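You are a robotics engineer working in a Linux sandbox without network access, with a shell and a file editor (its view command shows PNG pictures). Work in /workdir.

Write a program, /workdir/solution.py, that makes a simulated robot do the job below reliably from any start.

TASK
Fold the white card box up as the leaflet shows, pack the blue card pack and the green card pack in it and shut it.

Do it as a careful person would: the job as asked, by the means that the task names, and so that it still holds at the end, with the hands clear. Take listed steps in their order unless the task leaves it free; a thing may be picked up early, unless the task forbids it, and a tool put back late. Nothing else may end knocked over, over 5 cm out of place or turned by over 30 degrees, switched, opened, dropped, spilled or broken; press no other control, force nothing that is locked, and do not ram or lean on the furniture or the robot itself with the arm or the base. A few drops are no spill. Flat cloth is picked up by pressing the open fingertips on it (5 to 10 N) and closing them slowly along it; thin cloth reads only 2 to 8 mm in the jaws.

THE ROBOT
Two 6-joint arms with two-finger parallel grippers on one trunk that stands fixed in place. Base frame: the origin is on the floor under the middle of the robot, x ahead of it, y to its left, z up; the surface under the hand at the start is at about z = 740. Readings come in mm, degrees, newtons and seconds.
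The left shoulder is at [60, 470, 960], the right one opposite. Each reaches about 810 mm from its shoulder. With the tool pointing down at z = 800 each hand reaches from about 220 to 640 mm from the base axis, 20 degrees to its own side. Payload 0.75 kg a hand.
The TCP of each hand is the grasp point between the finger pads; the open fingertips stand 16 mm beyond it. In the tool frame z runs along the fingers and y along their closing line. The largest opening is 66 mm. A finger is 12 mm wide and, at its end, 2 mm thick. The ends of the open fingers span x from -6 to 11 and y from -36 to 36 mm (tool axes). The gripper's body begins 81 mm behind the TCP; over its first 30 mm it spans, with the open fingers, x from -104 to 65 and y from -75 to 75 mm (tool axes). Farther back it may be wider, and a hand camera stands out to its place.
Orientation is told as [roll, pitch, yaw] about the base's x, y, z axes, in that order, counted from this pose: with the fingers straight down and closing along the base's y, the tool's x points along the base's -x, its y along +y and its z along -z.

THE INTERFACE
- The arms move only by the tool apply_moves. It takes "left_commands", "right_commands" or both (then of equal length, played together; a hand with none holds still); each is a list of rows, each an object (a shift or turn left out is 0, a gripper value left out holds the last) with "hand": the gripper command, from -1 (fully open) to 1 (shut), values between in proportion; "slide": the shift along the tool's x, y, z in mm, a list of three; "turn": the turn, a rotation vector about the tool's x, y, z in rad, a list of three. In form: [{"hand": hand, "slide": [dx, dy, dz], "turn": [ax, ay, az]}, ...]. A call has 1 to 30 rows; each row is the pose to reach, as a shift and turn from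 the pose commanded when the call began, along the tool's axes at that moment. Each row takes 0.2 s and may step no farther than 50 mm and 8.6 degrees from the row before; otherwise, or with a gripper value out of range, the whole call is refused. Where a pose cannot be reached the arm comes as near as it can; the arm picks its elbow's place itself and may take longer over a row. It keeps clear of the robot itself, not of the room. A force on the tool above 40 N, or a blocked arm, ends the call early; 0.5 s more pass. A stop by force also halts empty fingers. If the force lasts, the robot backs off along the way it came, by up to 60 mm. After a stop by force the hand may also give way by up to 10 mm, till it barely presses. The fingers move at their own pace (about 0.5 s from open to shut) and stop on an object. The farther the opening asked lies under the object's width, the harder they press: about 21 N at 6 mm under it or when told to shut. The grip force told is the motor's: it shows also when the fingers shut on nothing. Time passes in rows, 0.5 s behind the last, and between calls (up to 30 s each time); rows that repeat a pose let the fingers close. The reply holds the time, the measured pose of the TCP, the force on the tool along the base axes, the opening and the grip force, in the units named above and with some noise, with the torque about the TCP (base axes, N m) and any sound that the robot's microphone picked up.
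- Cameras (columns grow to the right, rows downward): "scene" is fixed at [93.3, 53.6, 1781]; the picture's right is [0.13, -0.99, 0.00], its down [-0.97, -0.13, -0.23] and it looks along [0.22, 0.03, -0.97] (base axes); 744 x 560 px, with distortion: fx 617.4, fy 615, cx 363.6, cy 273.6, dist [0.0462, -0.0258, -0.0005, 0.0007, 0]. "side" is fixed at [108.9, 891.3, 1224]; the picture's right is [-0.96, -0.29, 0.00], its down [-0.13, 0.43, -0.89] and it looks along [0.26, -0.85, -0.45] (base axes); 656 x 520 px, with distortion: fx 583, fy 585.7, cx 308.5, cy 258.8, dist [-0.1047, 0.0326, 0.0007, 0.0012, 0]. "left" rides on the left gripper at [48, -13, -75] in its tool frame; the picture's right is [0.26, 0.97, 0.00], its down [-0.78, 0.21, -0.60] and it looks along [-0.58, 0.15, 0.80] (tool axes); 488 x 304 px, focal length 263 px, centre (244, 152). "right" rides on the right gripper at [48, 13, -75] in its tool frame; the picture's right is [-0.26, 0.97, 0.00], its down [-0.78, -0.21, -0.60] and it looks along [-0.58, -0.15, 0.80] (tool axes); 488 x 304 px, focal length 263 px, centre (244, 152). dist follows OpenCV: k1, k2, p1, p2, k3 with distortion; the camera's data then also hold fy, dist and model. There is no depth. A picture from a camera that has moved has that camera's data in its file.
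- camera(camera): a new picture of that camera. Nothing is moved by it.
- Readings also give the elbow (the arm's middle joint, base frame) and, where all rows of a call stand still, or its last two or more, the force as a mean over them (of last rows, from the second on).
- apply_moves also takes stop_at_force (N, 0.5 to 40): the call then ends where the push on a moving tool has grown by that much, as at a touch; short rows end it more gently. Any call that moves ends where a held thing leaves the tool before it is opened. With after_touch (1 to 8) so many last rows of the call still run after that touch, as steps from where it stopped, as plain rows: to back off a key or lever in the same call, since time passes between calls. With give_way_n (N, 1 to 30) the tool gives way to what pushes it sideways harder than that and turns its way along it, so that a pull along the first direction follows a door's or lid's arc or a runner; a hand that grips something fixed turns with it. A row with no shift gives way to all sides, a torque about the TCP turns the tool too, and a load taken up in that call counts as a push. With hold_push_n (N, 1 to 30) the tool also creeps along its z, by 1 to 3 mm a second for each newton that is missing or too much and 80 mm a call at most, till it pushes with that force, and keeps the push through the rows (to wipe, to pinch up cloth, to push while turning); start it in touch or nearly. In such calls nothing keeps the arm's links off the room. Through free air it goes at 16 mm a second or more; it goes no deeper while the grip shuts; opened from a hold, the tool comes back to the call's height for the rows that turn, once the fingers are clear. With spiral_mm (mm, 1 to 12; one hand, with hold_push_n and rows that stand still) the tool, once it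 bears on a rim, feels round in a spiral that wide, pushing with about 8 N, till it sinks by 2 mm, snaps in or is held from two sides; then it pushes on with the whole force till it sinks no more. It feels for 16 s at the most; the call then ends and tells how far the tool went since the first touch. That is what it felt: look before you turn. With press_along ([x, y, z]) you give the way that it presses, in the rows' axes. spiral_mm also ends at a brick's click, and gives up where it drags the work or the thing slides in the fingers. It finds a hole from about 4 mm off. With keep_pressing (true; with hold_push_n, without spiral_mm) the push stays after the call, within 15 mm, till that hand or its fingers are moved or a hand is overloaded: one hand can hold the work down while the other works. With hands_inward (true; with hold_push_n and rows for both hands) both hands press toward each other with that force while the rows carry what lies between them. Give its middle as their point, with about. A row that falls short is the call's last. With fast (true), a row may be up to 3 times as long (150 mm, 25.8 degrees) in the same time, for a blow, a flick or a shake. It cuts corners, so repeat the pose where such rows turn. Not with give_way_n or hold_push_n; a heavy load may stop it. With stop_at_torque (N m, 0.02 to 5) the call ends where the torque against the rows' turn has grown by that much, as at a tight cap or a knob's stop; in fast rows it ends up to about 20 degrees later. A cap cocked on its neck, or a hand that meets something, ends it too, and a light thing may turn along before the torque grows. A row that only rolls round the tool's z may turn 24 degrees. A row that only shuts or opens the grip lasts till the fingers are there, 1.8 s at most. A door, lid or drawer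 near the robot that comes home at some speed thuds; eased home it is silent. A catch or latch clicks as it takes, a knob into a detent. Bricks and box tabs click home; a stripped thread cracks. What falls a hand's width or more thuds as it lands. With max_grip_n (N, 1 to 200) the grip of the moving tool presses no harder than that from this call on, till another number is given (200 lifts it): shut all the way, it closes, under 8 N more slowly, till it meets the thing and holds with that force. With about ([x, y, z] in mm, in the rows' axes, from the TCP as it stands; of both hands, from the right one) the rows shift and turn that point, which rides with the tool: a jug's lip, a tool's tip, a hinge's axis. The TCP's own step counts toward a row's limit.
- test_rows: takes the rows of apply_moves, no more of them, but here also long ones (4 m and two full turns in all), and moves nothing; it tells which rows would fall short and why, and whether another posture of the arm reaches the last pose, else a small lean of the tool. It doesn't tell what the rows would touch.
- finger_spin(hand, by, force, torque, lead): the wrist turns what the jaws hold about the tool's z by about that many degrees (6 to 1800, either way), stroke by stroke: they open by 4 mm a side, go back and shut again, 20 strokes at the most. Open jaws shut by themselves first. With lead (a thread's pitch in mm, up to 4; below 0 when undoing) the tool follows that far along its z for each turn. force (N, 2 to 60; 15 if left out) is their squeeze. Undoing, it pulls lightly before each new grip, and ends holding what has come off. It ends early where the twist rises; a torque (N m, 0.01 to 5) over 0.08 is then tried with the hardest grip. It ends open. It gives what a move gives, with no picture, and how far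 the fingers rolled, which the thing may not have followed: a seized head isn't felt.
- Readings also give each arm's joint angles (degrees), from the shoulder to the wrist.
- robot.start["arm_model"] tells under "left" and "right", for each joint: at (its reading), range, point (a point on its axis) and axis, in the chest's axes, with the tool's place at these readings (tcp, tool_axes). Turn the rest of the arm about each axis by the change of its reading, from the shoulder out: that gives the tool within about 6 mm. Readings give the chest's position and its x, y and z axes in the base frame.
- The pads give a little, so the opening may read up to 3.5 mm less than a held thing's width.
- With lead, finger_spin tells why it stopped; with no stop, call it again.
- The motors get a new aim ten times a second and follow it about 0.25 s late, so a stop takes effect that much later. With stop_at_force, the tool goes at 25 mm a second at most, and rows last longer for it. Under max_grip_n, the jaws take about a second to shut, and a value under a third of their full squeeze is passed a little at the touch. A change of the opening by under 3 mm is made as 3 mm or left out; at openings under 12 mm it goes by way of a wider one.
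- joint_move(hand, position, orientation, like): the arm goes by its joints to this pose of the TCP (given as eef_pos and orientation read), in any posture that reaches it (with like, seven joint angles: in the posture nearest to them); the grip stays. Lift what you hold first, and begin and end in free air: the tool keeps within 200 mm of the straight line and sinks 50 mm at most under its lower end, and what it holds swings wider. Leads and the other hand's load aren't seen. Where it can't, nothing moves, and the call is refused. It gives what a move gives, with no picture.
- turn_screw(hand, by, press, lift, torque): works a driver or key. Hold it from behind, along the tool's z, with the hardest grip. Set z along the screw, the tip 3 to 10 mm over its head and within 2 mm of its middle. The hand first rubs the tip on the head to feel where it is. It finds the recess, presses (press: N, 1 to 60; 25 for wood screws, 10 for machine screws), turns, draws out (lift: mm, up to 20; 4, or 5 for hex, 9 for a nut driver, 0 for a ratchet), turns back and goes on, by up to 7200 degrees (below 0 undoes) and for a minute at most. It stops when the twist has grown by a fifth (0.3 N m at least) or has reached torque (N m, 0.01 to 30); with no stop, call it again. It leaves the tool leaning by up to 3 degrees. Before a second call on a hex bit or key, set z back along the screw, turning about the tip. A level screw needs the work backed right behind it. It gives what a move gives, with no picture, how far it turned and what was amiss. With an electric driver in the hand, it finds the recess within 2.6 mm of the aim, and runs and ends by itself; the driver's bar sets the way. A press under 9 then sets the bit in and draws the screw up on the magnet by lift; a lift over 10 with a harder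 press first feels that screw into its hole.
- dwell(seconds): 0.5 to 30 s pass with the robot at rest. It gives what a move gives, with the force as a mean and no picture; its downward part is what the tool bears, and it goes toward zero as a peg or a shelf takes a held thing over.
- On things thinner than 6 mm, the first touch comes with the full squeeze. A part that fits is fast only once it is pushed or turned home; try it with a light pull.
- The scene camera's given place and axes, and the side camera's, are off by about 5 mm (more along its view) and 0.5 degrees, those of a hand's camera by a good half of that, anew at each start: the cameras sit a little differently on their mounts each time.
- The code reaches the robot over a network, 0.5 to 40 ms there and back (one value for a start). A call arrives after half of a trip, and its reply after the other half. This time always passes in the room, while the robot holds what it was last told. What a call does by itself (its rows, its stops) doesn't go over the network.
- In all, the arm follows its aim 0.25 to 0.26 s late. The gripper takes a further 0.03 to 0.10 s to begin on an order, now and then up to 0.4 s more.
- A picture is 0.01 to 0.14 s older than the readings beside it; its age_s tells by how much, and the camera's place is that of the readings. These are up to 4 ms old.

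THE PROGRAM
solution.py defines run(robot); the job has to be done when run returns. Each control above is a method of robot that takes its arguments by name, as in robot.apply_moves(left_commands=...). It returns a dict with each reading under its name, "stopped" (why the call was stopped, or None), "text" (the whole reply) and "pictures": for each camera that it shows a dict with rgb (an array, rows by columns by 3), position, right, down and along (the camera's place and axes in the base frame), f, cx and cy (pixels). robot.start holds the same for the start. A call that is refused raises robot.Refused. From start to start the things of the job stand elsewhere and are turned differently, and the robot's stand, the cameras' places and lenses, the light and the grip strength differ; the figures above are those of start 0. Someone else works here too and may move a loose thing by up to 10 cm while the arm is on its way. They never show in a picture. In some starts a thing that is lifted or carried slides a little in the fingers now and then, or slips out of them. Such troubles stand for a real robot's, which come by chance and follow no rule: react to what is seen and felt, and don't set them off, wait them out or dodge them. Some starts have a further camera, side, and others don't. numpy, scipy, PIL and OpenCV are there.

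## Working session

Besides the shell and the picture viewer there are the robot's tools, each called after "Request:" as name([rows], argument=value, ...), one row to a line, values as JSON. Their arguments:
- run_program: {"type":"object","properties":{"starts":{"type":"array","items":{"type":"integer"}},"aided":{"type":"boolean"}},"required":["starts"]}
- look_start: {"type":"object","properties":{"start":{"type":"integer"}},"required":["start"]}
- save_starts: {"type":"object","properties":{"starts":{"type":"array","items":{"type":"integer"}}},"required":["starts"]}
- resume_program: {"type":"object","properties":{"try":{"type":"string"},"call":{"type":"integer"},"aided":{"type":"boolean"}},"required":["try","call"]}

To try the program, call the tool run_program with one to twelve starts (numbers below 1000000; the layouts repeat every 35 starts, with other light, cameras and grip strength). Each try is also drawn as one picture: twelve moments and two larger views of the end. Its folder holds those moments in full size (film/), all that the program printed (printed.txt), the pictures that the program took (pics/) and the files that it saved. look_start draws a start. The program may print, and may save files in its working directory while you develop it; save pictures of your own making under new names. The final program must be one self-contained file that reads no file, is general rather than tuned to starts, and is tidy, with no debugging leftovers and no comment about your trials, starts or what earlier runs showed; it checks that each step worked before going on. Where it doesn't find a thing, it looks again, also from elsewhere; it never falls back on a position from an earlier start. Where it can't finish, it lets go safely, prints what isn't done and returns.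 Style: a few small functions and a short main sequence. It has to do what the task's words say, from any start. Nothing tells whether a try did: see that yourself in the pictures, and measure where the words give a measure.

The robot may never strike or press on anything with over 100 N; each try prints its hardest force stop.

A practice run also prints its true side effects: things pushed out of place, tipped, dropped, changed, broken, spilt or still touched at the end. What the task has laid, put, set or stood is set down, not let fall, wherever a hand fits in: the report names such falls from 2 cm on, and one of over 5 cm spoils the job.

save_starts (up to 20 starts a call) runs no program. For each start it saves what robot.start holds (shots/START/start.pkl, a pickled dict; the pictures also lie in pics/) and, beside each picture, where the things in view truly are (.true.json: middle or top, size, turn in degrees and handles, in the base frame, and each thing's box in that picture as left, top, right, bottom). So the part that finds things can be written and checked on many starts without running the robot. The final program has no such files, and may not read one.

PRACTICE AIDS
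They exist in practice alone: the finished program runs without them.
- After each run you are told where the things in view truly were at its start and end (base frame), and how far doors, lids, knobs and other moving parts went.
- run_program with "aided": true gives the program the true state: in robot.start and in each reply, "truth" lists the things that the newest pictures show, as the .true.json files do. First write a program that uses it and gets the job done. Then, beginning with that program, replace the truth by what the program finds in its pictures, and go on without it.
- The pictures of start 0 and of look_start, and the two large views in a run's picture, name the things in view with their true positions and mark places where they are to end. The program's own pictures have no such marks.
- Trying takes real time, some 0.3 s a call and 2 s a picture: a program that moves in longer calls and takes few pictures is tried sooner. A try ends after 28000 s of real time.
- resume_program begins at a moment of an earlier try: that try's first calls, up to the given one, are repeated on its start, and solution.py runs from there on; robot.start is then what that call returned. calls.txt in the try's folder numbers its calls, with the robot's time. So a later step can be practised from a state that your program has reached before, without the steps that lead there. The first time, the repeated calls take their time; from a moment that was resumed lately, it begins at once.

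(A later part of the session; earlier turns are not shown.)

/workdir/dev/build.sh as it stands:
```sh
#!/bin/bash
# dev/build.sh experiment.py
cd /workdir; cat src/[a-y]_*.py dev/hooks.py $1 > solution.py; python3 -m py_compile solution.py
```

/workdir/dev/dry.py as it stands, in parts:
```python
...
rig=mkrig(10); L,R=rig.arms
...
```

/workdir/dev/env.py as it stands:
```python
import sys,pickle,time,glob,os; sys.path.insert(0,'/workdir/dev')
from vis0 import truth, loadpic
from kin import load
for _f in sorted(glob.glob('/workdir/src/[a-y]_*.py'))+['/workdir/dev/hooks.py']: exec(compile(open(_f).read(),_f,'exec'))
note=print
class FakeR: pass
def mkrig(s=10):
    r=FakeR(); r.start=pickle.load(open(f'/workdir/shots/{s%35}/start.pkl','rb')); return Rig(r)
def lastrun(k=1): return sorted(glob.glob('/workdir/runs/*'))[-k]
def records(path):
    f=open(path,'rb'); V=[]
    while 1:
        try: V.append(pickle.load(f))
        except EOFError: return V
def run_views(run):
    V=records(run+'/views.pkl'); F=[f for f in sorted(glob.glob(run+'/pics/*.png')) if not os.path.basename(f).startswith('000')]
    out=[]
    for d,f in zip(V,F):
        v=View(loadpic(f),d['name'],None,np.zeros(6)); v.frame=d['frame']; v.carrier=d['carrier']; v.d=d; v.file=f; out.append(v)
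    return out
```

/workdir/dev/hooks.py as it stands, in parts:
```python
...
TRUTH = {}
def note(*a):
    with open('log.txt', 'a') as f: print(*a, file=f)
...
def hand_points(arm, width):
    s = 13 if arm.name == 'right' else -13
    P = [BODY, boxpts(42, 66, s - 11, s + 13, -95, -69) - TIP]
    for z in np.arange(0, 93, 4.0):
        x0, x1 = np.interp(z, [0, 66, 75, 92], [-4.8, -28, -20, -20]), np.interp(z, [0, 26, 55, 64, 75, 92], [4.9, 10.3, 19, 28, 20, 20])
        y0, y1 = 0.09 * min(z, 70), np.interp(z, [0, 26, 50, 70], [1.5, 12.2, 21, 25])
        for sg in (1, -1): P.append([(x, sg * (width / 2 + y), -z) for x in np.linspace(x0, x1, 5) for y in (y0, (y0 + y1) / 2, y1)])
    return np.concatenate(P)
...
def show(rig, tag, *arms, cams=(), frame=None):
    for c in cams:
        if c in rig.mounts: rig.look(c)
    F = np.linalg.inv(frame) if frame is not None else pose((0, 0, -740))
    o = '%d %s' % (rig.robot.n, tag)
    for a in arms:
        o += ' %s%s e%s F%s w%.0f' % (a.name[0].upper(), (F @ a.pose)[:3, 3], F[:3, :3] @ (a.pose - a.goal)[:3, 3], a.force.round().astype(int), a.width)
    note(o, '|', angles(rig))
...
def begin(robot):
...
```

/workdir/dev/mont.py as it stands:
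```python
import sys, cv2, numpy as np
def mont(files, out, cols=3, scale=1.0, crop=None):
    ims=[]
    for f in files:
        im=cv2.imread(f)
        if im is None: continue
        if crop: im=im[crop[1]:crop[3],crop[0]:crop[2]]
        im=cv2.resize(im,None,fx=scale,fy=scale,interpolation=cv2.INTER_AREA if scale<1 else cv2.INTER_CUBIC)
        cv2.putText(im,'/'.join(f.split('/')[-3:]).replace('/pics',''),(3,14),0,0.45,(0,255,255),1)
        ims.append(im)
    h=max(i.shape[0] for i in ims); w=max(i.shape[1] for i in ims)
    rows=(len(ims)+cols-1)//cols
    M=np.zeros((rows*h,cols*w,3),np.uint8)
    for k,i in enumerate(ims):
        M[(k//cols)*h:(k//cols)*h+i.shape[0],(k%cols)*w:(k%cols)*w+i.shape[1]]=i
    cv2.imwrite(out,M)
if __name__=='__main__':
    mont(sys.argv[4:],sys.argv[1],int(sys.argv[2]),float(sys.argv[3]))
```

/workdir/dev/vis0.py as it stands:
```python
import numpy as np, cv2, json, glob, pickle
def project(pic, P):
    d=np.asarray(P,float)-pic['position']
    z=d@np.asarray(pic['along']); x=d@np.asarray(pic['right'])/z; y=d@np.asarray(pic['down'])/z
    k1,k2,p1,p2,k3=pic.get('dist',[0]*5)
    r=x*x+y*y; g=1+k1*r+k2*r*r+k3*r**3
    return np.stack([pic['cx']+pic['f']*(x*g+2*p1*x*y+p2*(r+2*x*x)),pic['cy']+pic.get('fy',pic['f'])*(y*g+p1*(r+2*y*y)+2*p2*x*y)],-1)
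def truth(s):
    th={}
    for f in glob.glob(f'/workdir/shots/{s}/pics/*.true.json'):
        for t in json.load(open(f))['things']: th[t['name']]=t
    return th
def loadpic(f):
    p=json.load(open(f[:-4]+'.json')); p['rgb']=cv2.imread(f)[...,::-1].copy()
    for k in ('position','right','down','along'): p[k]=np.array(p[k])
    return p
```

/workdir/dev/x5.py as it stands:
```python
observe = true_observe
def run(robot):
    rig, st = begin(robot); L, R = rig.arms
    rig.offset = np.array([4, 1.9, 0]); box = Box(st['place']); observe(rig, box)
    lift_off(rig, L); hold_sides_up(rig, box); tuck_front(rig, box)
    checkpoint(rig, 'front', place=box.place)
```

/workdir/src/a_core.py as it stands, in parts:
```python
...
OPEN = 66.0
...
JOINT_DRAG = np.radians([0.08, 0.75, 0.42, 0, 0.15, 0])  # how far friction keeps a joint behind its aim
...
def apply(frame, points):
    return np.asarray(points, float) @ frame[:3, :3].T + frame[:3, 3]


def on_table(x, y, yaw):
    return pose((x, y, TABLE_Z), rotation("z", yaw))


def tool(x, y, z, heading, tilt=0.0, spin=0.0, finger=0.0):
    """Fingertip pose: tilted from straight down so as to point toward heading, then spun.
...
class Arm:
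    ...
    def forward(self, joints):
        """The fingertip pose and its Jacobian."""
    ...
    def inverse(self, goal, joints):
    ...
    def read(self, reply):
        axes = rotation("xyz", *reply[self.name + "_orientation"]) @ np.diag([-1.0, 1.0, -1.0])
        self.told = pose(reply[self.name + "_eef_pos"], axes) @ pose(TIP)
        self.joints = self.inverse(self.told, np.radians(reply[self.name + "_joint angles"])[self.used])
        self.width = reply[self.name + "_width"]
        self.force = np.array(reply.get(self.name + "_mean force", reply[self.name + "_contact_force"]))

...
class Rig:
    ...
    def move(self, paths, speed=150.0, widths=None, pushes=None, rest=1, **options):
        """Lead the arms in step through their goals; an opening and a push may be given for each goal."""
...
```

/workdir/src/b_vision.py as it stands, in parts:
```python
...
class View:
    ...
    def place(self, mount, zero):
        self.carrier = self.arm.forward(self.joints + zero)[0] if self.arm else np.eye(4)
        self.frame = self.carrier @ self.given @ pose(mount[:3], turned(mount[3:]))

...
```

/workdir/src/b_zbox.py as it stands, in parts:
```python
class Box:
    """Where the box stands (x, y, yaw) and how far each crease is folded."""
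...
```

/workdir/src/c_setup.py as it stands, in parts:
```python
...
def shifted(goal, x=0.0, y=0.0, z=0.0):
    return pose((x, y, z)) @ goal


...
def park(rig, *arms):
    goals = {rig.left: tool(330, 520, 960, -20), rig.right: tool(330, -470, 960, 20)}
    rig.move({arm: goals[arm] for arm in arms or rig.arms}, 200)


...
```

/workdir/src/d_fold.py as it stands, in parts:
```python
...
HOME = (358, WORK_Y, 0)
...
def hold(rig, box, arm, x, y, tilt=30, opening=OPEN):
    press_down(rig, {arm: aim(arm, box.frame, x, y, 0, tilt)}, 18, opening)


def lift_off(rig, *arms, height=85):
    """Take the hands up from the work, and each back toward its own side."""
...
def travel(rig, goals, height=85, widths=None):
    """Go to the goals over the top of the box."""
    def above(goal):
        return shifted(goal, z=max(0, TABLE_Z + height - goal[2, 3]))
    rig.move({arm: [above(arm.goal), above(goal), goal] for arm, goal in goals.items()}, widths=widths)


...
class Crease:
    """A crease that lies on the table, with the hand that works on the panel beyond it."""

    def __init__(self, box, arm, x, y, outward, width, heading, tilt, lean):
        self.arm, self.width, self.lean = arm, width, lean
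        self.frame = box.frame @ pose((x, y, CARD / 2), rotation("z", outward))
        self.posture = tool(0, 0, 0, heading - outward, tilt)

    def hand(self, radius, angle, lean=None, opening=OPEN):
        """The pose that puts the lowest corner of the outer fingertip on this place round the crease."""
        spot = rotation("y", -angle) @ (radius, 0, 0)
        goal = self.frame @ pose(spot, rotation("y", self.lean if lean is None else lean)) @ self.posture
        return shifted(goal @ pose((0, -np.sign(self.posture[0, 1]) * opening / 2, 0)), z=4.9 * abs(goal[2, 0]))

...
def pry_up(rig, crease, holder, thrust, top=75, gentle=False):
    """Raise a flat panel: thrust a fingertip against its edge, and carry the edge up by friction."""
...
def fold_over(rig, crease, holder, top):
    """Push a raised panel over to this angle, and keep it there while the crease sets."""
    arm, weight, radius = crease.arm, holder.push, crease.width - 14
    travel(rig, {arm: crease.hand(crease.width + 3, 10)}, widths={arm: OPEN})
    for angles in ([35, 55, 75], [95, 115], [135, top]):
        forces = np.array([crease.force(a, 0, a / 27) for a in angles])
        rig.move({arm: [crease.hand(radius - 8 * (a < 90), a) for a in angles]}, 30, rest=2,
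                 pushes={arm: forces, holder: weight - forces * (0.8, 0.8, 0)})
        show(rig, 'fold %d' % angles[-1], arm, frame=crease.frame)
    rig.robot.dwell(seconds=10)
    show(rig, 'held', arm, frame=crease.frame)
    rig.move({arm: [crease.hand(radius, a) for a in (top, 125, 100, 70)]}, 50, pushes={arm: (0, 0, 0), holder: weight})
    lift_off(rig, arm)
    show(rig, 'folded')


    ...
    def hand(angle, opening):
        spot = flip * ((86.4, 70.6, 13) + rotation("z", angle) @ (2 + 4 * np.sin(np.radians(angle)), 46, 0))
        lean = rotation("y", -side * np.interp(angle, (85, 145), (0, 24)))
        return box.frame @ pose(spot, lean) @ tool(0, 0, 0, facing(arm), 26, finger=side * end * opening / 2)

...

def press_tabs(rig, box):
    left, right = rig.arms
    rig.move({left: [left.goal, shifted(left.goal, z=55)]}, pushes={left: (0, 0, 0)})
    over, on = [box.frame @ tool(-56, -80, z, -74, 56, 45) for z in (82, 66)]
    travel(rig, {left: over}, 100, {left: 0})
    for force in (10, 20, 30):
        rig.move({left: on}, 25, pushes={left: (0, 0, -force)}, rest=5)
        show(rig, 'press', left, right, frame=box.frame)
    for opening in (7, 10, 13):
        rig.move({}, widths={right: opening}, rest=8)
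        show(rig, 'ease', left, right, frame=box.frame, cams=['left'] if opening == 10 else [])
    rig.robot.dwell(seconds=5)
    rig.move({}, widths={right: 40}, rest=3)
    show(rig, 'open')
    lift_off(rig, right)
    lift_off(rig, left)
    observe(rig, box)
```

View /workdir/tmp/m.png

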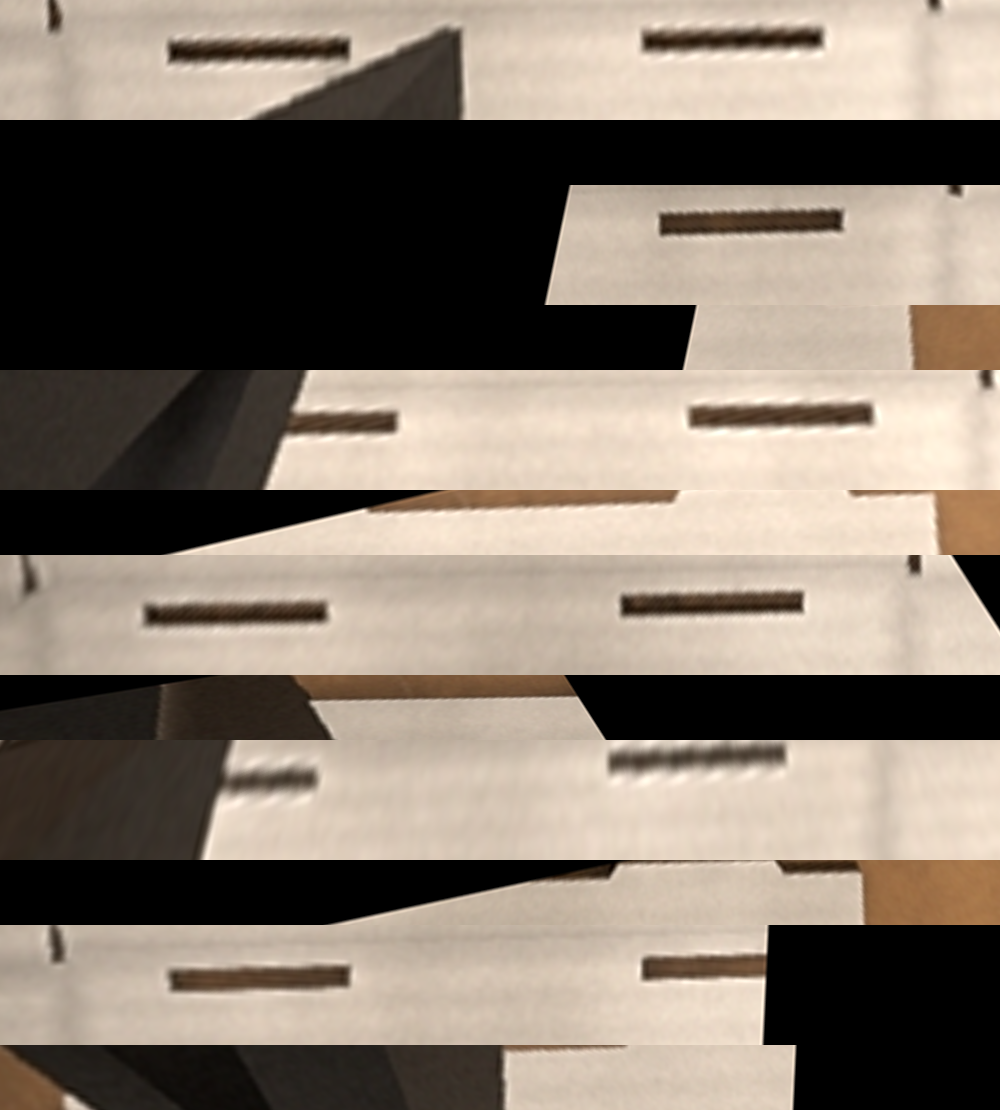

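```bash
cd /workdir && python3 - <<'E'
p='src/d_fold.py'; s=open(p).read()
s=s[:s.index('def press_tabs')]+'''def press_tabs(rig, box):
    left, right = rig.arms
    rig.move({}, pushes={right: (0, 0, -5)}, rest=5, max_grip_n=7)
    show(rig, 'light', right, frame=box.frame); note(rig.robot.last['right_gripper_force'])
    rig.move({left: [left.goal, shifted(left.goal, z=55)]}, pushes={left: (0, 0, 0)})
    over, on = [box.frame @ tool(-56, -80, z, -74, 56, 45) for z in (82, 65)]
    travel(rig, {left: over}, 100, {left: 0})
    show(rig, 'left over', right, frame=box.frame)
    rig.move({right: shifted(right.goal, z=-6)}, 5, pushes={right: (0, 0, -14)}, rest=3)
    show(rig, 'slid', right, frame=box.frame)
    for force in (10, 20, 30):
        rig.move({left: on}, 25, pushes={left: (0, 0, -force)}, rest=8)
        show(rig, 'press', left, right, frame=box.frame); note([TRUTH[k]['now'] for k in ('F', 'rim', 'in')])
    rig.robot.dwell(seconds=8)
    show(rig, 'dwelt', left, right, frame=box.frame); note([TRUTH[k]['now'] for k in ('F', 'rim', 'in')])
    rig.move({}, pushes={right: (0, 0, 0)})
    rig.move({}, widths={right: 40}, rest=3, max_grip_n=200)
    show(rig, 'open')
    lift_off(rig, left)
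    lift_off(rig, right)
    observe(rig, box)
'''
open(p,'w').write(s)
E
sed -i 's/^    lift_off(rig, L); hold_sides.*/    press_tabs(rig, box)/' dev/x5.py; dev/build.sh dev/x5.py
```

```text
(no output)
```

Request:
resume_program(try="025_start10", call=192, aided=true)

```text
start 10: the program ran to its end; ended at 474 s after 17 calls; force stops 0; side effects: none; picture: runs/026_start10/film.png
truly, at the start (base frame, mm): white card box middle [325.0, 65.0, 741.0], turned -7.0 degrees; blue card pack middle [506.0, -212.0, 748.0], turned 19.0 degrees; white card box inside top [325.0, 67.0, 743.0], turned -7.0 degrees; green card pack middle [441.0, 472.0, 748.0], turned 21.0 degrees; white card box right lid wing middle [454.0, 256.0, 741.0], turned to 0.0 degrees (shut 90.0, open 0.0); white card box lid flap middle [362.0, 358.0, 741.0], turned to 0.0 degrees (shut 90.0, open 0.0); white card box lid middle [350.0, 265.0, 741.0], turned to -0.0 degrees (shut 90.0, open 0.0); white card box right back ear middle [452.0, 151.0, 741.0], turned to 0.0 degrees (shut 90.0, open 0.0); white card box front wall middle [312.0, -37.0, 741.0], turned to -0.0 degrees (shut 90.0, open 0.0); white card box wall top middle [308.0, -69.0, 741.0], turned to -0.0 degrees (shut 90.0, open 0.0); white card box inner wall middle [305.0, -101.0, 741.0], turned to -0.0 degrees (shut 90.0, open 0.0); white card box left front ear middle [198.0, -20.0, 741.0], turned to -0.0 degrees (shut 90.0, open 0.0); white card box back wall middle [338.0, 168.0, 741.0], turned to -0.0 degrees (shut 90.0, open 0.0); white card box left lid wing middle [248.0, 281.0, 741.0], turned to 0.0 degrees (shut 90.0, open 0.0); white card box left side middle [211.0, 80.0, 741.0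], turned to -0.0 degrees (shut 90.0, open 0.0); white card box right front ear middle [427.0, -48.0, 741.0], turned to -0.0 degrees (shut 90.0, open 0.0)
truly, at the end (base frame, mm): white card box middle [363.0, 3.0, 742.0], turned 1.0 degrees; blue card pack middle [506.0, -212.0, 748.0], turned 19.0 degrees; white card box inside top [363.0, 5.0, 743.0], turned 1.0 degrees; green card pack middle [441.0, 472.0, 748.0], turned 21.0 degrees; white card box left back ear middle [304.0, 73.0, 770.0], turned to 89.0 degrees (shut 90.0, open 0.0); white card box wall top middle [364.0, -68.0, 800.0], turned to 79.7 degrees (shut 90.0, open 0.0); white card box right front ear middle [422.0, -66.0, 771.0], turned to 89.6 degrees (shut 90.0, open 0.0); white card box front wall middle [364.0, -71.0, 771.0], turned to 89.6 degrees (shut 90.0, open 0.0); white card box inner wall middle [364.0, -64.0, 772.0], turned to 99.5 degrees (shut 90.0, open 0.0); white card box back wall middle [360.0, 107.0, 742.0], turned to -0.0 degrees (shut 90.0, open 0.0); white card box lid middle [358.0, 205.0, 741.0], turned to 0.0 degrees (shut 90.0, open 0.0); white card box right back ear middle [419.0, 79.0, 771.0], turned to 82.5 degrees (shut 90.0, open 0.0); white card box left lid wing middle [254.0, 205.0, 742.0], turned to 0.1 degrees (shut 90.0, open 0.0); white card box left side middle [277.0, 1.0, 771.0], turned to 91.3 degrees (shut 90.0, open 0.0); white card box right side middle [450.0, 6.0, 771.0], turned to 88.8 degrees (shut 90.0, open 0.0); white card box right lid wing middle [461.0, 211.0, 742.0], turned to 0.1 degrees (shut 90.0, open 0.0)
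truly, parts that move: white card box right lid wing turns from 90 (shut) to 0 (open) degrees: 0 at the start, 0 to 0.1 on the way, 0.1 at the end; white card box lid flap turns from 90 (shut) to 0 (open) degrees: 0 at the start, 0 to 0 on the way, 0 at the end; white card box lid turns from 90 (shut) to 0 (open) degrees: -0 at the start, -0.8 to -0 on the way, 0 at the end; white card box right back ear turns from 90 (shut) to 0 (open) degrees: 0 at the start, 0 to 86.6 on the way, 82.5 at the end; white card box front wall turns from 90 (shut) to 0 (open) degrees: -0 at the start, -0 to 90.5 on the way, 89.6 at the end; white card box wall top turns from 90 (shut) to 0 (open) degrees: -0 at the start, -0 to 79.8 on the way, 79.7 at the end; white card box inner wall turns from 90 (shut) to 0 (open) degrees: -0 at the start, -0 to 123.5 on the way, 99.5 at the end; white card box left front ear turns from 90 (shut) to 0 (open) degrees: -0 at the start, -0 to 90 on the way, 90 at the end
```

```bash
cd /workdir && cat $(ls -d runs/* | tail -1)/log.txt
```

```text
resumed /workdir/runs/025_start10/cp_436.7_365.8_421.5.pkl 0.19999999999998863
194 observe | box[363   5 741] 2 t0 SF=89 SN=92 eFF=90 eNF=90 eFB=86 eNB=93 F=90 rim=57 in=122
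195 light R[ 51.1 -70.8  23.4] e[2.5 0.1 1.4] F[-4 -5  7] w8 | box[363   5 741] 2 t0 SF=89 SN=92 eFF=90 eFB=86 eNB=93 F=90 rim=59 in=120
16.1
197 left over R[ 51.  -70.8  23.4] e[2.4 0.1 1.4] F[-4 -5  8] w8 | box[363   5 742] 2 t0 SF=89 SN=92 eFF=90 eFB=83 eNB=89 F=90 rim=60 in=120
198 slid R[ 49.5 -72.3   9.9] e[ 0.8 -1.4 -6.1] F[2 2 9] w9 | box[362   4 742] 2 t0 SF=89 SN=92 eFF=90 eFB=82 eNB=89 F=90 rim=60 in=119
199 press L[-55.5 -78.6  64.9] e[ 0.5  1.4 -0.1] F[-3  4 16] w0 R[ 49.4 -73.2   8.8] e[ 0.8 -2.3 -7.2] F[2 2 8] w9 | box[362   4 743] 2 t2 SF=89 SN=92 eFF=90 eFB=82 eNB=89 F=90 rim=68 in=112 B=-2
[90.1, 67.8, 112.2]
200 press L[-55.4 -78.9  64.5] e[ 0.6  1.1 -0.5] F[-2  4 24] w0 R[ 49.4 -73.4   8.4] e[ 0.8 -2.5 -7.6] F[2 2 7] w9 | box[362   4 743] 2 t1 SF=89 SN=92 eFF=90 eFB=82 eNB=89 F=90 rim=70 in=110 B=-1
[89.9, 70.5, 109.6]
   !! call 201 ['heard: click, click']
201 press L[-55.4 -78.1  63. ] e[ 0.6  1.9 -2. ] F[ 0 -1 33] w0 R[ 49.6 -73.3   7.1] e[ 0.9 -2.3 -8.9] F[4 3 5] w9 | box[362   3 742] 2 t0 SF=89 SN=91 eFF=90 eFB=82 eNB=89 F=90 rim=80 in=101
[90.4, 79.8, 100.6]
202 dwelt L[-55.4 -78.1  63. ] e[ 0.6  1.9 -2. ] F[ 0 -1 33] w0 R[ 49.6 -73.3   7.1] e[ 0.9 -2.3 -8.9] F[4 3 5] w9 | box[362   3 742] 2 t0 SF=89 SN=91 eFF=90 eFB=82 eNB=89 F=90 rim=80 in=101
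[90.4, 79.8, 100.6]
204 open | box[363   3 742] 1 t0 SF=89 SN=91 eFF=90 eFB=82 eNB=89 F=90 rim=80 in=100
208 observe | box[363   3 742] 1 t0 SF=89 SN=91 eFF=90 eFB=82 eNB=89 F=90 rim=80 in=100
CHECKPOINT front call 209 t 473.8
```

```bash
cd /workdir && ls tmp pics | head -60; ls runs/003_start0/pics | head -40
```

```text
pics:

tmp:
avg.npy
d1.py
d2.py
idall.pkl
lay.py
m.png
m2.png
t.py
000_left.json
000_left.png
000_right.json
000_right.png
000_scene.json
000_scene.png
000_side.json
000_side.png
002_scene.json
002_scene.png
004_right.json
004_right.png
005_side.json
005_side.png
007_right.json
007_right.png
008_side.json
008_side.png
011_left.json
011_left.png
013_left.json
013_left.png
016_left.json
016_left.png
018_left.json
018_left.png
019_side.json
019_side.png
020_scene.json
020_scene.png
024_left.json
024_left.png
```

```bash
cd /workdir && python3 - <<'E'
import cv2
im=cv2.imread('runs/026_start10/pics/'+sorted(f for f in __import__('os').listdir('runs/026_start10/pics') if f.endswith('scene.png'))[-1])
cv2.imwrite('tmp/m.png',cv2.resize(im[0:420,130:620],None,fx=2.2,fy=2.2,interpolation=cv2.INTER_CUBIC))
E
```

```text
(no output)
```

View /workdir/tmp/m.png

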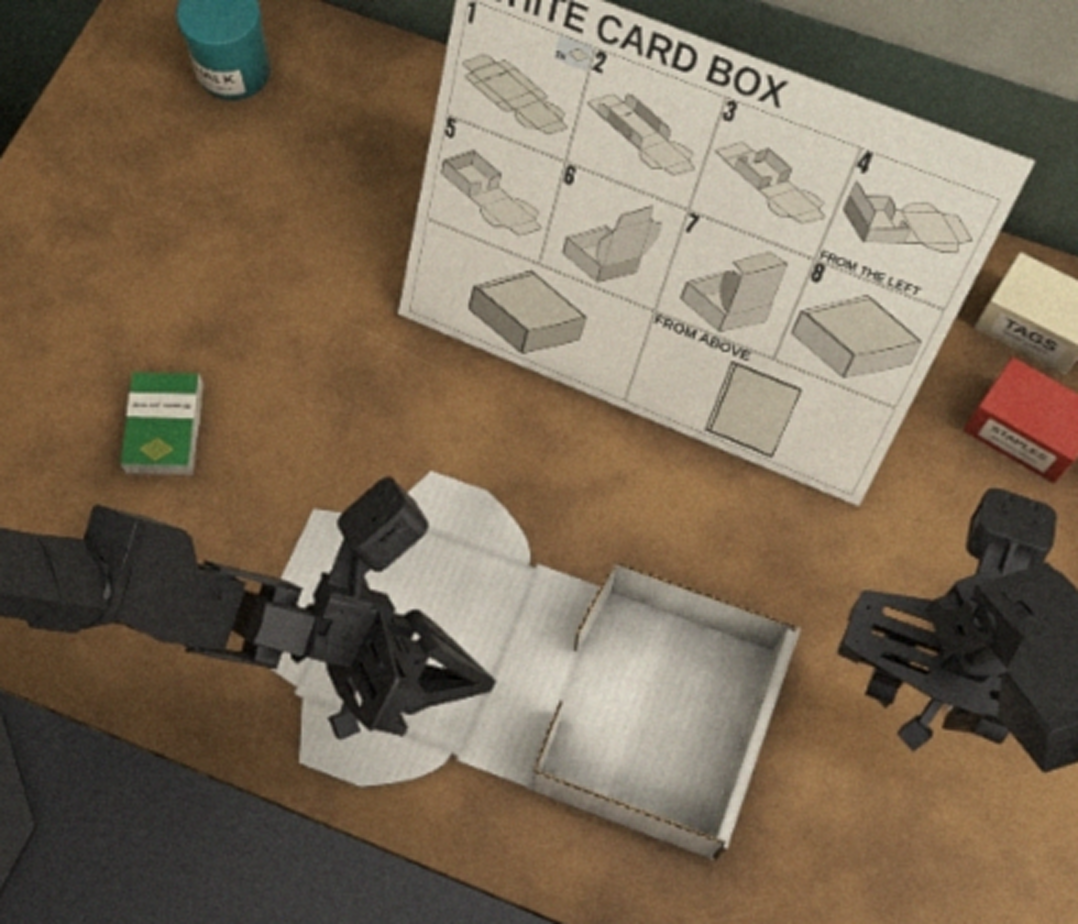

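```bash
cd /workdir && cat > src/e_lid.py <<'E'


# ---------------------------------------------------------------- the lid

def carry_tray(rig, box, place):
    """Take the tray by its front wall and slide it to a place."""
    right, grip = rig.right, tool(0, -70.7, 35, 0)
    travel(rig, {right: box.frame @ grip}, widths={right: 40})
    rig.move({}, widths={right: 0}, rest=3)
    rig.move({right: [on_table(*stop) @ grip for stop in np.linspace(box.place, place, 4)]}, 70, rest=2)
    rig.move({}, widths={right: 40}, rest=2)
    lift_off(rig, right)
    observe(rig, box)


def fold_wing(rig, box, side):
    left, right = rig.arms
    crease = Crease(box, left, 82 * side, 230, 90 - 90 * side, 49, -90, 34, 7)
    hold(rig, box, right, -35 * side, 200, 26, 30)
    pry_up(rig, crease, right, 14, top=60)
    lift_off(rig, right)
    hold(rig, box, right, -35 * side, 158, 16, 30)
    fold_over(rig, crease, right, 150)
    lift_off(rig, right)
    observe(rig, box)


def fold_flap(rig, box):
    left, right = rig.arms
    crease = Crease(box, left, 0, 270.1, 90, 49.2, 0, 0, 15)
    hold(rig, box, right, 0, 165, 18, 30)
    pry_up(rig, crease, right, 13, top=60)
    fold_over(rig, crease, right, 160)
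    lift_off(rig, right)
    observe(rig, box)
E
cat >> dev/dry.py <<'E'
TRAY=[None]
_clear=clearance
def clearance(rig,poses,widths):
    out=_clear(rig,poses,widths)
    if TRAY[0] is not None:
        for a,p,w in zip(rig.arms,poses,widths):
            q=np.abs(apply(np.linalg.inv(TRAY[0].frame)@p,hand_points(a,w)))
            d=q[:,:2]-(86.4,71); ring=np.where((d<0).all(1),-d.max(1),np.linalg.norm(np.maximum(d,0),axis=1))
            out[a.name[0].upper()+'tray']=np.hypot(np.maximum(ring-2,0),np.maximum(q[:,2]-60,0)).min()
    return out
E
cat > tmp/d3.py <<'E'
exec(open('/workdir/dev/dry.py').read())
checkpoint=lambda *a,**k:None
park(rig); show(rig,'park')
box=Box(HOME); carry_tray(rig,box,(358,-190,0)); box=Box((358,-190,0)); TRAY[0]=box
fold_flap(rig,box)
for s in (1,-1): fold_wing(rig,box,s)
E
python3 tmp/d3.py
```

```text
park 3s {}
observe 12s {}
beside 13s {'hands': 10, 'Rtray': 8}
pry 0 2s {'hands': 9, 'Rtray': 8}
pry 21 3s {'hands': 3, 'Rtray': 8}
pry 60 4s {'hands': 0, 'Rtray': 8}
pried 2s {'hands': 0, 'Rtray': 8}
fold 75 4s {'hands': 1, 'Rtray': 8}
fold 115 2s {'hands': 0, 'Rtray': 8}
fold 160 2s {'hands': 0, 'Rtray': 8}
held 0s {}
folded 5s {'hands': 0, 'Rtray': 8}
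observe 4s {'Rtray': 8}
beside 11s {'Lleaf': -8}
pry 0 2s {'Lleaf': -2}
pry 21 2s {'Lleaf': 0}
pry 60 4s {}
pried 2s {}
fold 75 13s {'Lleaf': 2, 'Rtray': 8}
fold 115 2s {'Rtray': 8}
fold 150 2s {'Rtray': 8}
held 0s {}
folded 5s {'Rtray': 8}
observe 4s {'Rtray': 8}
beside 9s {'Lplate': 0, 'Ljump': 11, 'Lwrist': 10}
pry 0 2s {'Lwrist': 11, 'Lplate': 0}
pry 21 2s {'Lwrist': 11, 'Lplate': 0}
pry 60 4s {'Lwrist': 11, 'Lplate': 4}
pried 2s {}
fold 75 13s {'Lplate': 0, 'Rtray': 8, 'Lwrist': 10}
fold 115 2s {'Rtray': 8}
fold 150 2s {'Rtray': 8}
held 0s {}
folded 5s {'Rtray': 8}
observe 4s {'Rtray': 8}
```

```bash
cd /workdir && python3 - <<'E'
p='src/d_fold.py'; s=open(p).read()
s=s.replace("heading, tilt, lean):\n        self.arm, self.width, self.lean = arm, width, lean","heading, tilt, lean, opening=OPEN):\n        self.arm, self.width, self.lean, self.opening = arm, width, lean, opening")
s=s.replace("def hand(self, radius, angle, lean=None, opening=OPEN):","def hand(self, radius, angle, lean=None):").replace("self.posture[0, 1]) * opening / 2","self.posture[0, 1]) * self.opening / 2")
s=s.replace("crease.hand(crease.width + 3, 10)}, widths={arm: OPEN})","crease.hand(crease.width + 4, 7)}, widths={arm: crease.opening})")
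open(p,'w').write(s)
p='src/e_lid.py'; s=open(p).read()
s=s.replace('''    crease = Crease(box, left, 0, 270.1, 90, 49.2, 0, 0, 15)
    hold(rig, box, right, 0, 165, 18, 30)
    pry_up(rig, crease, right, 13, top=60)
    fold_over(rig, crease, right, 160)''','''    hold(rig, box, right, -20, 162, 16, 50)
    pry_up(rig, Crease(box, left, -20, 270.1, 90, 49.2, 0, 0, 28), right, 13, top=55)
    fold_over(rig, Crease(box, left, 45, 270.1, 90, 49.2, 0, 0, 40, 0), right, 160)''').replace("-90, 34, 7)","-90, 30, 7)")
open(p,'w').write(s)
E
cat > tmp/d3.py <<'E'
exec(open('/workdir/dev/dry.py').read())
checkpoint=lambda *a,**k:None
park(rig); show(rig,'park')
box=TRAY[0]=Box((338,-190,0)); fold_wing(rig,box,1)
box=TRAY[0]=Box((365,-190,-6)); fold_wing(rig,box,-1); fold_flap(rig,box)
E
python3 tmp/d3.py
cat > dev/x6.py <<'E'
observe = true_observe
def run(robot):
    rig, st = begin(robot); L, R = rig.arms
    rig.offset = np.array([4, 1.9, 0]); box = Box(st['place']); observe(rig, box)
    carry_tray(rig, box, (338, -190, 0)); fold_wing(rig, box, 1)
    checkpoint(rig, 'far wing', place=box.place)
    carry_tray(rig, box, (360, -190, -7)); fold_wing(rig, box, -1)
    checkpoint(rig, 'wings', place=box.place)
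    fold_flap(rig, box)
    checkpoint(rig, 'flap', place=box.place)
E
dev/build.sh dev/x6.py
```

```text
park 3s {}
beside 14s {'Lleaf': 9}
pry 0 2s {}
pry 21 2s {}
pry 60 4s {}
pried 2s {}
fold 75 13s {'Rtray': 8}
fold 115 2s {'hands': 10, 'Rtray': 8}
fold 150 2s {'hands': 10, 'Rtray': 8}
held 0s {}
folded 5s {'hands': 10, 'Rtray': 8}
observe 4s {'Rtray': 8}
beside 9s {}
pry 0 2s {}
pry 21 2s {}
pry 60 4s {}
pried 2s {}
fold 75 13s {'Rtray': 8}
fold 115 2s {'hands': 10, 'Rtray': 8}
fold 150 2s {'hands': 10, 'Rtray': 8}
held 0s {}
folded 5s {'hands': 10, 'Rtray': 8}
observe 4s {'Rtray': 8}
beside 10s {'Rtray': 9}
pry 0 2s {'Rtray': 9}
pry 21 3s {'Rtray': 9}
pry 55 3s {'hands': 11, 'Rtray': 9}
pried 2s {'hands': 5, 'Rtray': 9}
fold 75 5s {'Lleaf': -8, 'Rtray': 9}
fold 115 2s {'Lleaf': 8, 'Rtray': 9}
fold 160 2s {'Lleaf': 1, 'Rtray': 9}
held 0s {}
folded 4s {'Lleaf': 1, 'Rtray': 9}
observe 4s {'Rtray': 9}
```

Request:
resume_program(try="026_start10", call=209, aided=true)

```text
start 10: the program crashed; ended at 644 s after 77 calls; force stops 1, the hardest at 40 N; side effects: order box lid is still touched; picture: runs/027_start10/film.png
truly, at the start (base frame, mm): white card box middle [325.0, 65.0, 741.0], turned -7.0 degrees; blue card pack middle [506.0, -212.0, 748.0], turned 19.0 degrees; white card box inside top [325.0, 67.0, 743.0], turned -7.0 degrees; green card pack middle [441.0, 472.0, 748.0], turned 21.0 degrees; white card box right lid wing middle [454.0, 256.0, 741.0], turned to 0.0 degrees (shut 90.0, open 0.0); white card box lid flap middle [362.0, 358.0, 741.0], turned to 0.0 degrees (shut 90.0, open 0.0); white card box lid middle [350.0, 265.0, 741.0], turned to -0.0 degrees (shut 90.0, open 0.0); white card box right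 back ear middle [452.0, 151.0, 741.0], turned to 0.0 degrees (shut 90.0, open 0.0); white card box front wall middle [312.0, -37.0, 741.0], turned to -0.0 degrees (shut 90.0, open 0.0); white card box wall top middle [308.0, -69.0, 741.0], turned to -0.0 degrees (shut 90.0, open 0.0); white card box inner wall middle [305.0, -101.0, 741.0], turned to -0.0 degrees (shut 90.0, open 0.0); white card box left front ear middle [198.0, -20.0, 741.0], turned to -0.0 degrees (shut 90.0, open 0.0); white card box back wall middle [338.0, 168.0, 741.0], turned to -0.0 degrees (shut 90.0, open 0.0); white card box left lid wing middle [248.0, 281.0, 741.0], turned to 0.0 degrees (shut 90.0, open 0.0); white card box left side middle [211.0, 80.0, 741.0], turned to -0.0 degrees (shut 90.0, open 0.0); white card box right front ear middle [427.0, -48.0, 741.0], turned to -0.0 degrees (shut 90.0, open 0.0)
truly, at the end (base frame, mm): white card box middle [354.0, -187.0, 742.0], turned -7.0 degrees; blue card pack middle [506.0, -212.0, 748.0], turned 19.0 degrees; green card pack middle [441.0, 472.0, 748.0], turned 21.0 degrees; white card box lid middle [377.0, 13.0, 741.0], turned to 0.0 degrees (shut 90.0, open 0.0); white card box back wall middle [366.0, -84.0, 742.0], turned to -0.0 degrees (shut 90.0, open 0.0); white card box lid flap middle [388.0, 106.0, 744.0], turned to 4.8 degrees (shut 90.0, open 0.0); white card box left lid wing middle [274.0, 29.0, 742.0], turned to 0.1 degrees (shut 90.0, open 0.0); white card box left back ear middle [306.0, -109.0, 770.0], turned to 88.8 degrees (shut 90.0, open 0.0); white card box right lid wing middle [459.0, 7.0, 763.0], turned to 89.1 degrees (shut 90.0, open 0.0); white card box right back ear middle [420.0, -119.0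, 771.0], turned to 82.3 degrees (shut 90.0, open 0.0); white card box left side middle [269.0, -177.0, 771.0], turned to 91.3 degrees (shut 90.0, open 0.0); white card box right side middle [441.0, -197.0, 771.0], turned to 88.8 degrees (shut 90.0, open 0.0); white card box inner wall middle [347.0, -253.0, 772.0], turned to 102.3 degrees (shut 90.0, open 0.0); white card box left front ear middle [290.0, -251.0, 770.0], turned to 89.6 degrees (shut 90.0, open 0.0); white card box wall top middle [346.0, -257.0, 800.0], turned to 76.8 degrees (shut 90.0, open 0.0); white card box front wall middle [346.0, -260.0, 771.0], turned to 89.7 degrees (shut 90.0, open 0.0)
truly, parts that move: white card box right lid wing turns from 90 (shut) to 0 (open) degrees: 0 at the start, 0 to 149.5 on the way, 89.1 at the end; white card box lid flap turns from 90 (shut) to 0 (open) degrees: 0 at the start, 0 to 4.8 on the way, 4.8 at the end; white card box lid turns from 90 (shut) to 0 (open) degrees: -0 at the start, -0.8 to 0.2 on the way, 0 at the end; white card box right back ear turns from 90 (shut) to 0 (open) degrees: 0 at the start, 0 to 86.5 on the way, 82.3 at the end; white card box front wall turns from 90 (shut) to 0 (open) degrees: -0 at the start, -0 to 90.5 on the way, 89.7 at the end; white card box wall top turns from 90 (shut) to 0 (open) degrees: -0 at the start, -0 to 79.8 on the way, 76.8 at the end; white card box inner wall turns from 90 (shut) to 0 (open) degrees: -0 at the start, -0 to 121.8 on the way, 102.3 at the end; white card box left front ear turns from 90 (shut) to 0 (open) degrees: -0 at the start, -0 to 90 on the way, 89.6 at the end
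Traceback (most recent call last):
  File "solution.py", line 887, in run
    fold_flap(rig, box)
    ~~~~~~~~~^^^^^^^^^^
  File "solution.py", line 777, in fold_flap
    pry_up(rig, Crease(box, left, -20, 270.1, 90, 49.2, 0, 0, 28), right, 13, top=55)
    ~~~~~~^^^^^^^^^^^^^^^^^^^^^^^^^^^^^^^^^^^^^^^^^^^^^^^^^^^^^^^^^^^^^^^^^^^^^^^^^^^
  File "solution.py", line 601, in pry_up
    rig.move({arm: [shifted(crease.hand(crease.width, a), z=-1) for a in angles]}, 15, rest=2,
    ~~~~~~~~^^^^^^^^^^^^^^^^^^^^^^^^^^^^^^^^^^^^^^^^^^^^^^^^^^^^^^^^^^^^^^^^^^^^^^^^^^^^^^^^^^
  File "solution.py", line 177, in move
    self.send({arm: rows[first:first + 30] for arm, rows in steps.items()}, options)
    ~~~~~~~~~^^^^^^^^^^^^^^^^^^^^^^^^^^^^^^^^^^^^^^^^^^^^^^^^^^^^^^^^^^^^^^^^^^^^^^^
  File "solution.py", line 841, in send
    ok = _send(rig, *a)
  File "solution.py", line 196, in send
    raise Failed(reply["stopped"])
<run_path>.Failed: stopped in row 11 (right hand): the force on the tool passed its limit at 40 N (the readings are from after the stop) (hand on the other arm); the commanded pose is now the measured one
```

```bash
cd /workdir && cat > dev/log.sh <<'E'
#!/bin/bash
# last log without the named angles
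cd /workdir; cat $(ls -d runs/* | tail -1)/log.txt | sed -E "s/ ($1)=-?[0-9]+//g"
E
chmod +x dev/log.sh; dev/log.sh 'SF|SN|eFF|eNF|eFB|eNB|F|rim|in'
```

```text
resumed /workdir/runs/026_start10/cp_473.8_312.7_419.6.pkl 0.19999999999998863
211 observe | box[363   3 742] 1 t0
218 observe | box[ 334 -190  742] 0 t0
223 beside L[18.6 -1.   5.1] e[ 2.4 -1.   2. ] F[ 5 -2  1] w66 R[-117.2  -30.6    3.1] e[-0.2 -0.6 -0.4] F[-2 -6 24] w30 | box[ 334 -190  742] 0 t0
224 pry 0 L[15.9 -0.8  5.3] e[-0.3 -0.8 -0.1] F[17 -2 -1] w66 | box[ 334 -190  742] 0 t0
225 pry 21 L[12.8 -0.  22.2] e[-0.2 -0.  -0.8] F[16 -1 -2] w66 | box[ 334 -189  742] 0 t0 wF=20
226 pry 60 L[-8.2  0.1 48. ] e[0.1 0.1 0.1] F[10 -2  5] w66 | box[ 334 -189  742] 0 t0 wF=60
228 pried | box[ 334 -189  742] 0 t0 wF=31
233 fold 75 L[-19.9   0.   34.3] e[5.9 0.  1.8] F[ 7 -2 -1] w66 | box[ 334 -189  742] 0 t0 wF=72
234 fold 115 L[-45.6   0.7  35.2] e[ 2.   0.7 -3. ] F[ 7 -3 -2] w66 | box[ 335 -188  742] 1 t0 wF=114
235 fold 150 L[-60.7   1.4  24.3] e[2.4 1.4 0.4] F[4 0 3] w66 | box[ 335 -188  742] 1 t0 wF=148
236 held L[-60.7   1.4  24.3] e[2.4 1.4 0.4] F[4 0 3] w66 | box[ 335 -188  742] 1 t0 wF=150
238 folded | box[ 335 -188  742] 1 t0 wF=89
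241 observe | box[ 335 -188  742] 1 t0 wF=89
CHECKPOINT far wing call 242 t 548.1
249 observe | box[ 355 -188  742] -6 t0 wF=89
257 beside L[14.7 -2.   8.1] e[-1.6 -2.   5. ] F[-4  2  1] w66 R[-116.4   30.6    3.2] e[ 0.6  0.6 -0.3] F[-2 -2 22] w29 | box[ 355 -187  742] -7 t0 wF=89
258 pry 0 L[-23.  -20.9  13.7] e[-39.2 -20.9   8.2] F[ 0  0 -2] w66 | box[ 355 -187  742] -6 t0 wF=89
259 pry 21 L[-29.  -17.1  37.9] e[-42.  -17.1  14.9] F[ 0  0 -2] w66 | box[ 354 -187  742] -6 t0 wF=89
260 pry 60 L[-26.1 -14.9  50.3] e[-17.9 -14.9   2.4] F[ 0  0 -2] w66 | box[ 354 -187  742] -6 t0 wF=89
262 pried | box[ 354 -187  742] -6 t0 wF=89
267 fold 75 L[-31.8  -2.8  39.7] e[-6.  -2.8  7.2] F[-1  1 -1] w66 | box[ 355 -187  742] -6 t0 wF=89
268 fold 115 L[-55.7  -5.9  44. ] e[-8.2 -5.9  5.8] F[-2  2  1] w66 | box[ 355 -187  742] -6 t0 wF=89
269 fold 150 L[-65.2  -6.2  25.4] e[-2.1 -6.2  1.5] F[-2  2  1] w66 | box[ 355 -187  742] -6 t0 wF=89
270 held L[-65.2  -6.2  25.4] e[-2.1 -6.2  1.5] F[-2  2  1] w66 | box[ 355 -187  742] -6 t0 wF=89
272 folded | box[ 355 -187  742] -6 t0 wF=89
275 observe | box[ 355 -186  742] -6 t0
CHECKPOINT wings call 276 t 624.0
284 beside L[19.7 -3.4 15. ] e[-0.3 -3.4  2.8] F[-4  8  5] w66 R[-107.9    0.5    2.4] e[ 0.2  0.5 -0.3] F[ 0 -1 24] w49 | box[ 355 -186  742] -6 t0 wF=89
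285 pry 0 L[19.6 -3.1 14.9] e[-0.5 -3.1  0.4] F[ 1 14 -1] w66 | box[ 355 -186  742] -6 t0 wF=89
   !! call 286 ['stopped in row 11 (right hand): the force on the tool passed its limit at 40 N (the readings are from after the stop) (hand on the other arm); the commanded pose is now the measured one']
```

```bash
cd /workdir && cat > dev/tr.py <<'E'
exec(open('/workdir/dev/env.py').read())
a0,a1=int(sys.argv[1]),int(sys.argv[2]); run=sys.argv[3] if len(sys.argv)>3 else lastrun()
rig=mkrig(10)
for d in records(run+'/trace.pkl'):
    if a0<=d['n']<=a1:
        for a in d['moved']:
            x=d[a]; print(d['n'],a[0],x['pose'][:3,3],'e',(x['pose']-x['goal'])[:3,3],'F',x['force'],'q',np.degrees(x['joints']).round(),'trim',np.degrees(x['trim']),'dq',np.degrees(x['joints']+x['zero']-x['goal_joints']), int(clearance(rig,[d[k]['pose'] for k in ('left','right')],[d[k]['width'] for k in ('left','right')])['hands']))
E
python3 dev/tr.py 252 258; python3 dev/tr.py 279 286; python3 dev/mont.py tmp/m.png 1 1 $(ls runs/027*/film/* | tail -1)
```

```text
252 l [281.5  52.8 754.2] e [ 3.1 -0.9 -0.3] F [-0.2  0.6  1.1] q [  56.   30.  115.   64.   15. -104.] trim [ 0.1 -0.   0.   1.4 -0.5 -1. ] dq [ 0.1  0.2 -0.4 -1.5 -0.6  0.8] 49
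253 l [280.6  52.8 753.9] e [ 2.2 -0.9 -0.5] F [ 0.3 -1.5  0.6] q [  56.   30.  115.   66.   16. -105.] trim [ 0.  -0.2  0.4  2.3  0.1 -1.8] dq [-0.   0.2 -0.2  0.4 -0.4 -0.8] 49
254 l [278.8  55.4 752.2] e [ 0.4  1.7 -2.3] F [ 0.7 -1.9 -0.9] q [  56.   30.  116.   65.   16. -104.] trim [ 0.  -0.4  0.7  1.9  0.5 -1. ] dq [-0.   0.2  0.1 -0.5 -0.3  0.7] 52
255 l [277.5  55.7 752. ] e [-0.9  2.  -2.5] F [ 0.9  0.3 -1.9] q [  56.   30.  116.   64.   16. -103.] trim [ 0.  -0.6  0.6  2.3  0.8 -1.8] dq [ 0.   0.2  0.  -1.6  0.1  1.4] 52
256 l [276.6  55.3 752.3] e [-1.8  1.6 -2.1] F [ 0.5 -1.7 -2. ] q [  56.   30.  116.   65.   16. -104.] trim [ 0.  -0.8  0.6  2.3  0.8 -2.3] dq [-0.   0.2  0.1 -0.7  0.3  0. ] 52
257 l [287.1  54.7 749.4] e [1.8 1.8 5. ] F [-3.7  2.4  0.8] q [  55.   31.  115.   67.   17. -108.] trim [ 0.  -0.8  0.6  2.3  0.8 -2.3] dq [-0.4 -0.8  0.3 -1.2  0.5  0.3] 51
258 l [326.5  69.6 755. ] e [41.2 16.7  8.2] F [ 0.1 -0.3 -2. ] q [  51.   31.  114.   68.   15. -108.] trim [ 0.  -0.8  0.6  2.3  0.8 -2.3] dq [-4.8 -0.8 -0.3  0.6 -1.  -1.2] 34
258 r [412.1   8.7 744.6] e [-2.6 -0.5 -0.3] F [ 6.8 -5.9 25. ] q [ 49.  50.  73.  22.  39. -49.] trim [ 0.   0.4 -0.5 -0.7  0.4  0.7] dq [ 0.2  0.1 -0.5 -1.1  1.2  0.9] 34
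279 l [367.1 110.7 770.9] e [-3.9 -2.8  7.4] F [ 0.6 -1.   1.6] q [ 38.  32. 106.  46.  36.  -8.] trim [ 0.  -0.8  0.6  2.3  0.8 -2.3] dq [ 0.2 -1.   0.4  0.9  0.8 -1.3] 33
280 l [368.4 114.9 762. ] e [-2.7  1.4 -1.5] F [-0.9  0.2  0.8] q [ 38.  33. 106.  46.  35.  -7.] trim [-0.1  0.2  0.1  1.4 -0.1 -1. ] dq [ 0.  -0.1  0.6  0.5 -0.2 -0.4] 35
281 l [370.4 115.6 761.9] e [-0.6  2.1 -1.6] F [-2.4  1.   0.7] q [ 38.  33. 106.  46.  35.  -6.] trim [-0.2  0.2 -0.4  0.9  0.1 -0.6] dq [-0.1  0.   0.3 -0.  -0.1  0. ] 36
282 l [373.  114.2 763.5] e [ 2.   0.7 -0. ] F [-1.8  1.6  0.8] q [ 38.  33. 105.  45.  35.  -6.] trim [-0.1  0.2 -0.7  0.9  0.2 -0.6] dq [-0.1  0.1 -0.3 -0.5  0.1  0.7] 35
283 l [372.6 113.7 763.6] e [1.6 0.2 0.1] F [-0.2  0.7  1.2] q [ 38.  33. 105.  45.  35.  -6.] trim [ 0.1  0.1 -0.5  1.4  0.2 -1.4] dq [-0.   0.1 -0.3 -0.5  0.1  0.4] 34
284 l [373.7 105.8 756.3] e [ 3.4 -0.7  2.8] F [-4.5  8.4  5.3] q [ 39.  35. 104.  47.  34.  -7.] trim [ 0.1  0.1 -0.5  1.4  0.2 -1.4] dq [-0.3 -0.1 -0.4  0.   0.2 -0.1] 29
285 l [373.3 105.7 756.3] e [ 3.  -0.8  0.4] F [ 1.5 13.7 -0.9] q [ 39.  35. 104.  46.  34.  -7.] trim [ 0.1  0.1 -0.5  1.4  0.2 -1.4] dq [-0.1  0.2 -0.5 -0.1  0.  -0.6] 28
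285 r [356.  -20.8 743.7] e [-0.6  0.1 -0.3] F [ -0.8 -10.8  25.5] q [ 54.  44.  84.  10.  40. -35.] trim [ 0.   0.4 -0.5 -0.7  0.4  0.7] dq [ 0.3  0.1 -0.3 -1.1  0.4  1.3] 28
```

View /workdir/tmp/m.png

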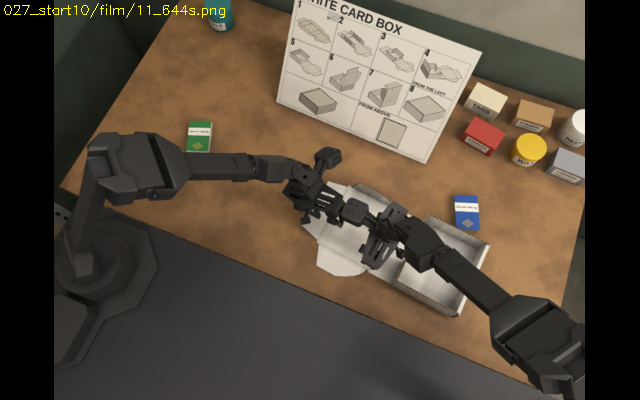

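```bash
cd /workdir && cat > tmp/t.py <<'E'
exec(open('/workdir/dev/env.py').read())
np.set_printoptions(precision=2)
rig=mkrig(10); rows=[]
for run in sorted(glob.glob('runs/0[12]*')):
    if not os.path.exists(run+'/trace.pkl'): continue
    last={}
    for d in records(run+'/trace.pkl'):
        for a in d['moved']:
            x=d[a]; arm=getattr(rig,a)
            moved=a in last and np.abs(x['goal_joints']-last[a]).max()>0.03; last[a]=x['goal_joints']
            if moved and not np.any(x['push']) and x['pose'][2,3]>750 and np.abs(x['force']).max()<6 and np.linalg.norm((x['pose']-x['goal'])[:3,3])<12:
                cj=arm.inverse(x['command'],x['joints']); f,J=arm.forward(x['joints'])
                com=apply(f,(0,0,-130)); g=J[2]+np.cross(J[3:].T,com-f[:3,3])[:,2]
                rows.append((a,np.degrees(x['joints']-cj),x['drag']/np.maximum(JOINT_DRAG,1e-9),g,np.degrees(x['joints'])))
print(len(rows))
for j in range(6):
    y=np.array([r[1][j] for r in rows]); 
    for cols in ('cd','cdg','dg'):
        X=np.array([[dict(c=1,d=r[2][j],g=r[3][j]/100)[c] for c in cols] for r in rows]); k=np.linalg.lstsq(X,y,rcond=None)[0]
        print(j,cols,k,'rms %.2f'%np.std(y-X@k),end=' | ')
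    print()
E
python3 tmp/t.py
```

```text
236
0 cd [-0.02 -0.11] rms 0.24 | 0 cdg [-0.02 -0.11  0.  ] rms 0.24 | 0 dg [-0.11  0.  ] rms 0.24 | 
1 cd [ 0.21 -0.75] rms 0.29 | 1 cdg [-0.66 -0.77 -0.19] rms 0.26 | 1 dg [-0.75 -0.05] rms 0.28 | 
2 cd [ 0.08 -0.38] rms 0.30 | 2 cdg [-0.1  -0.38 -0.07] rms 0.30 | 2 dg [-0.38 -0.03] rms 0.30 | 
3 cd [-0.18  0.  ] rms 0.86 | 3 cdg [-0.2   0.    0.14] rms 0.86 | 3 dg [ 0.   -0.73] rms 0.87 | 
4 cd [-0.06 -0.23] rms 0.29 | 4 cdg [-0.07 -0.21 -0.67] rms 0.27 | 4 dg [-0.2 -0.6] rms 0.27 | 
5 cd [0.13 0.  ] rms 0.63 | 5 cdg [  0.16   0.   -23.18] rms 0.62 | 5 dg [  0.   -14.45] rms 0.62 | 
```

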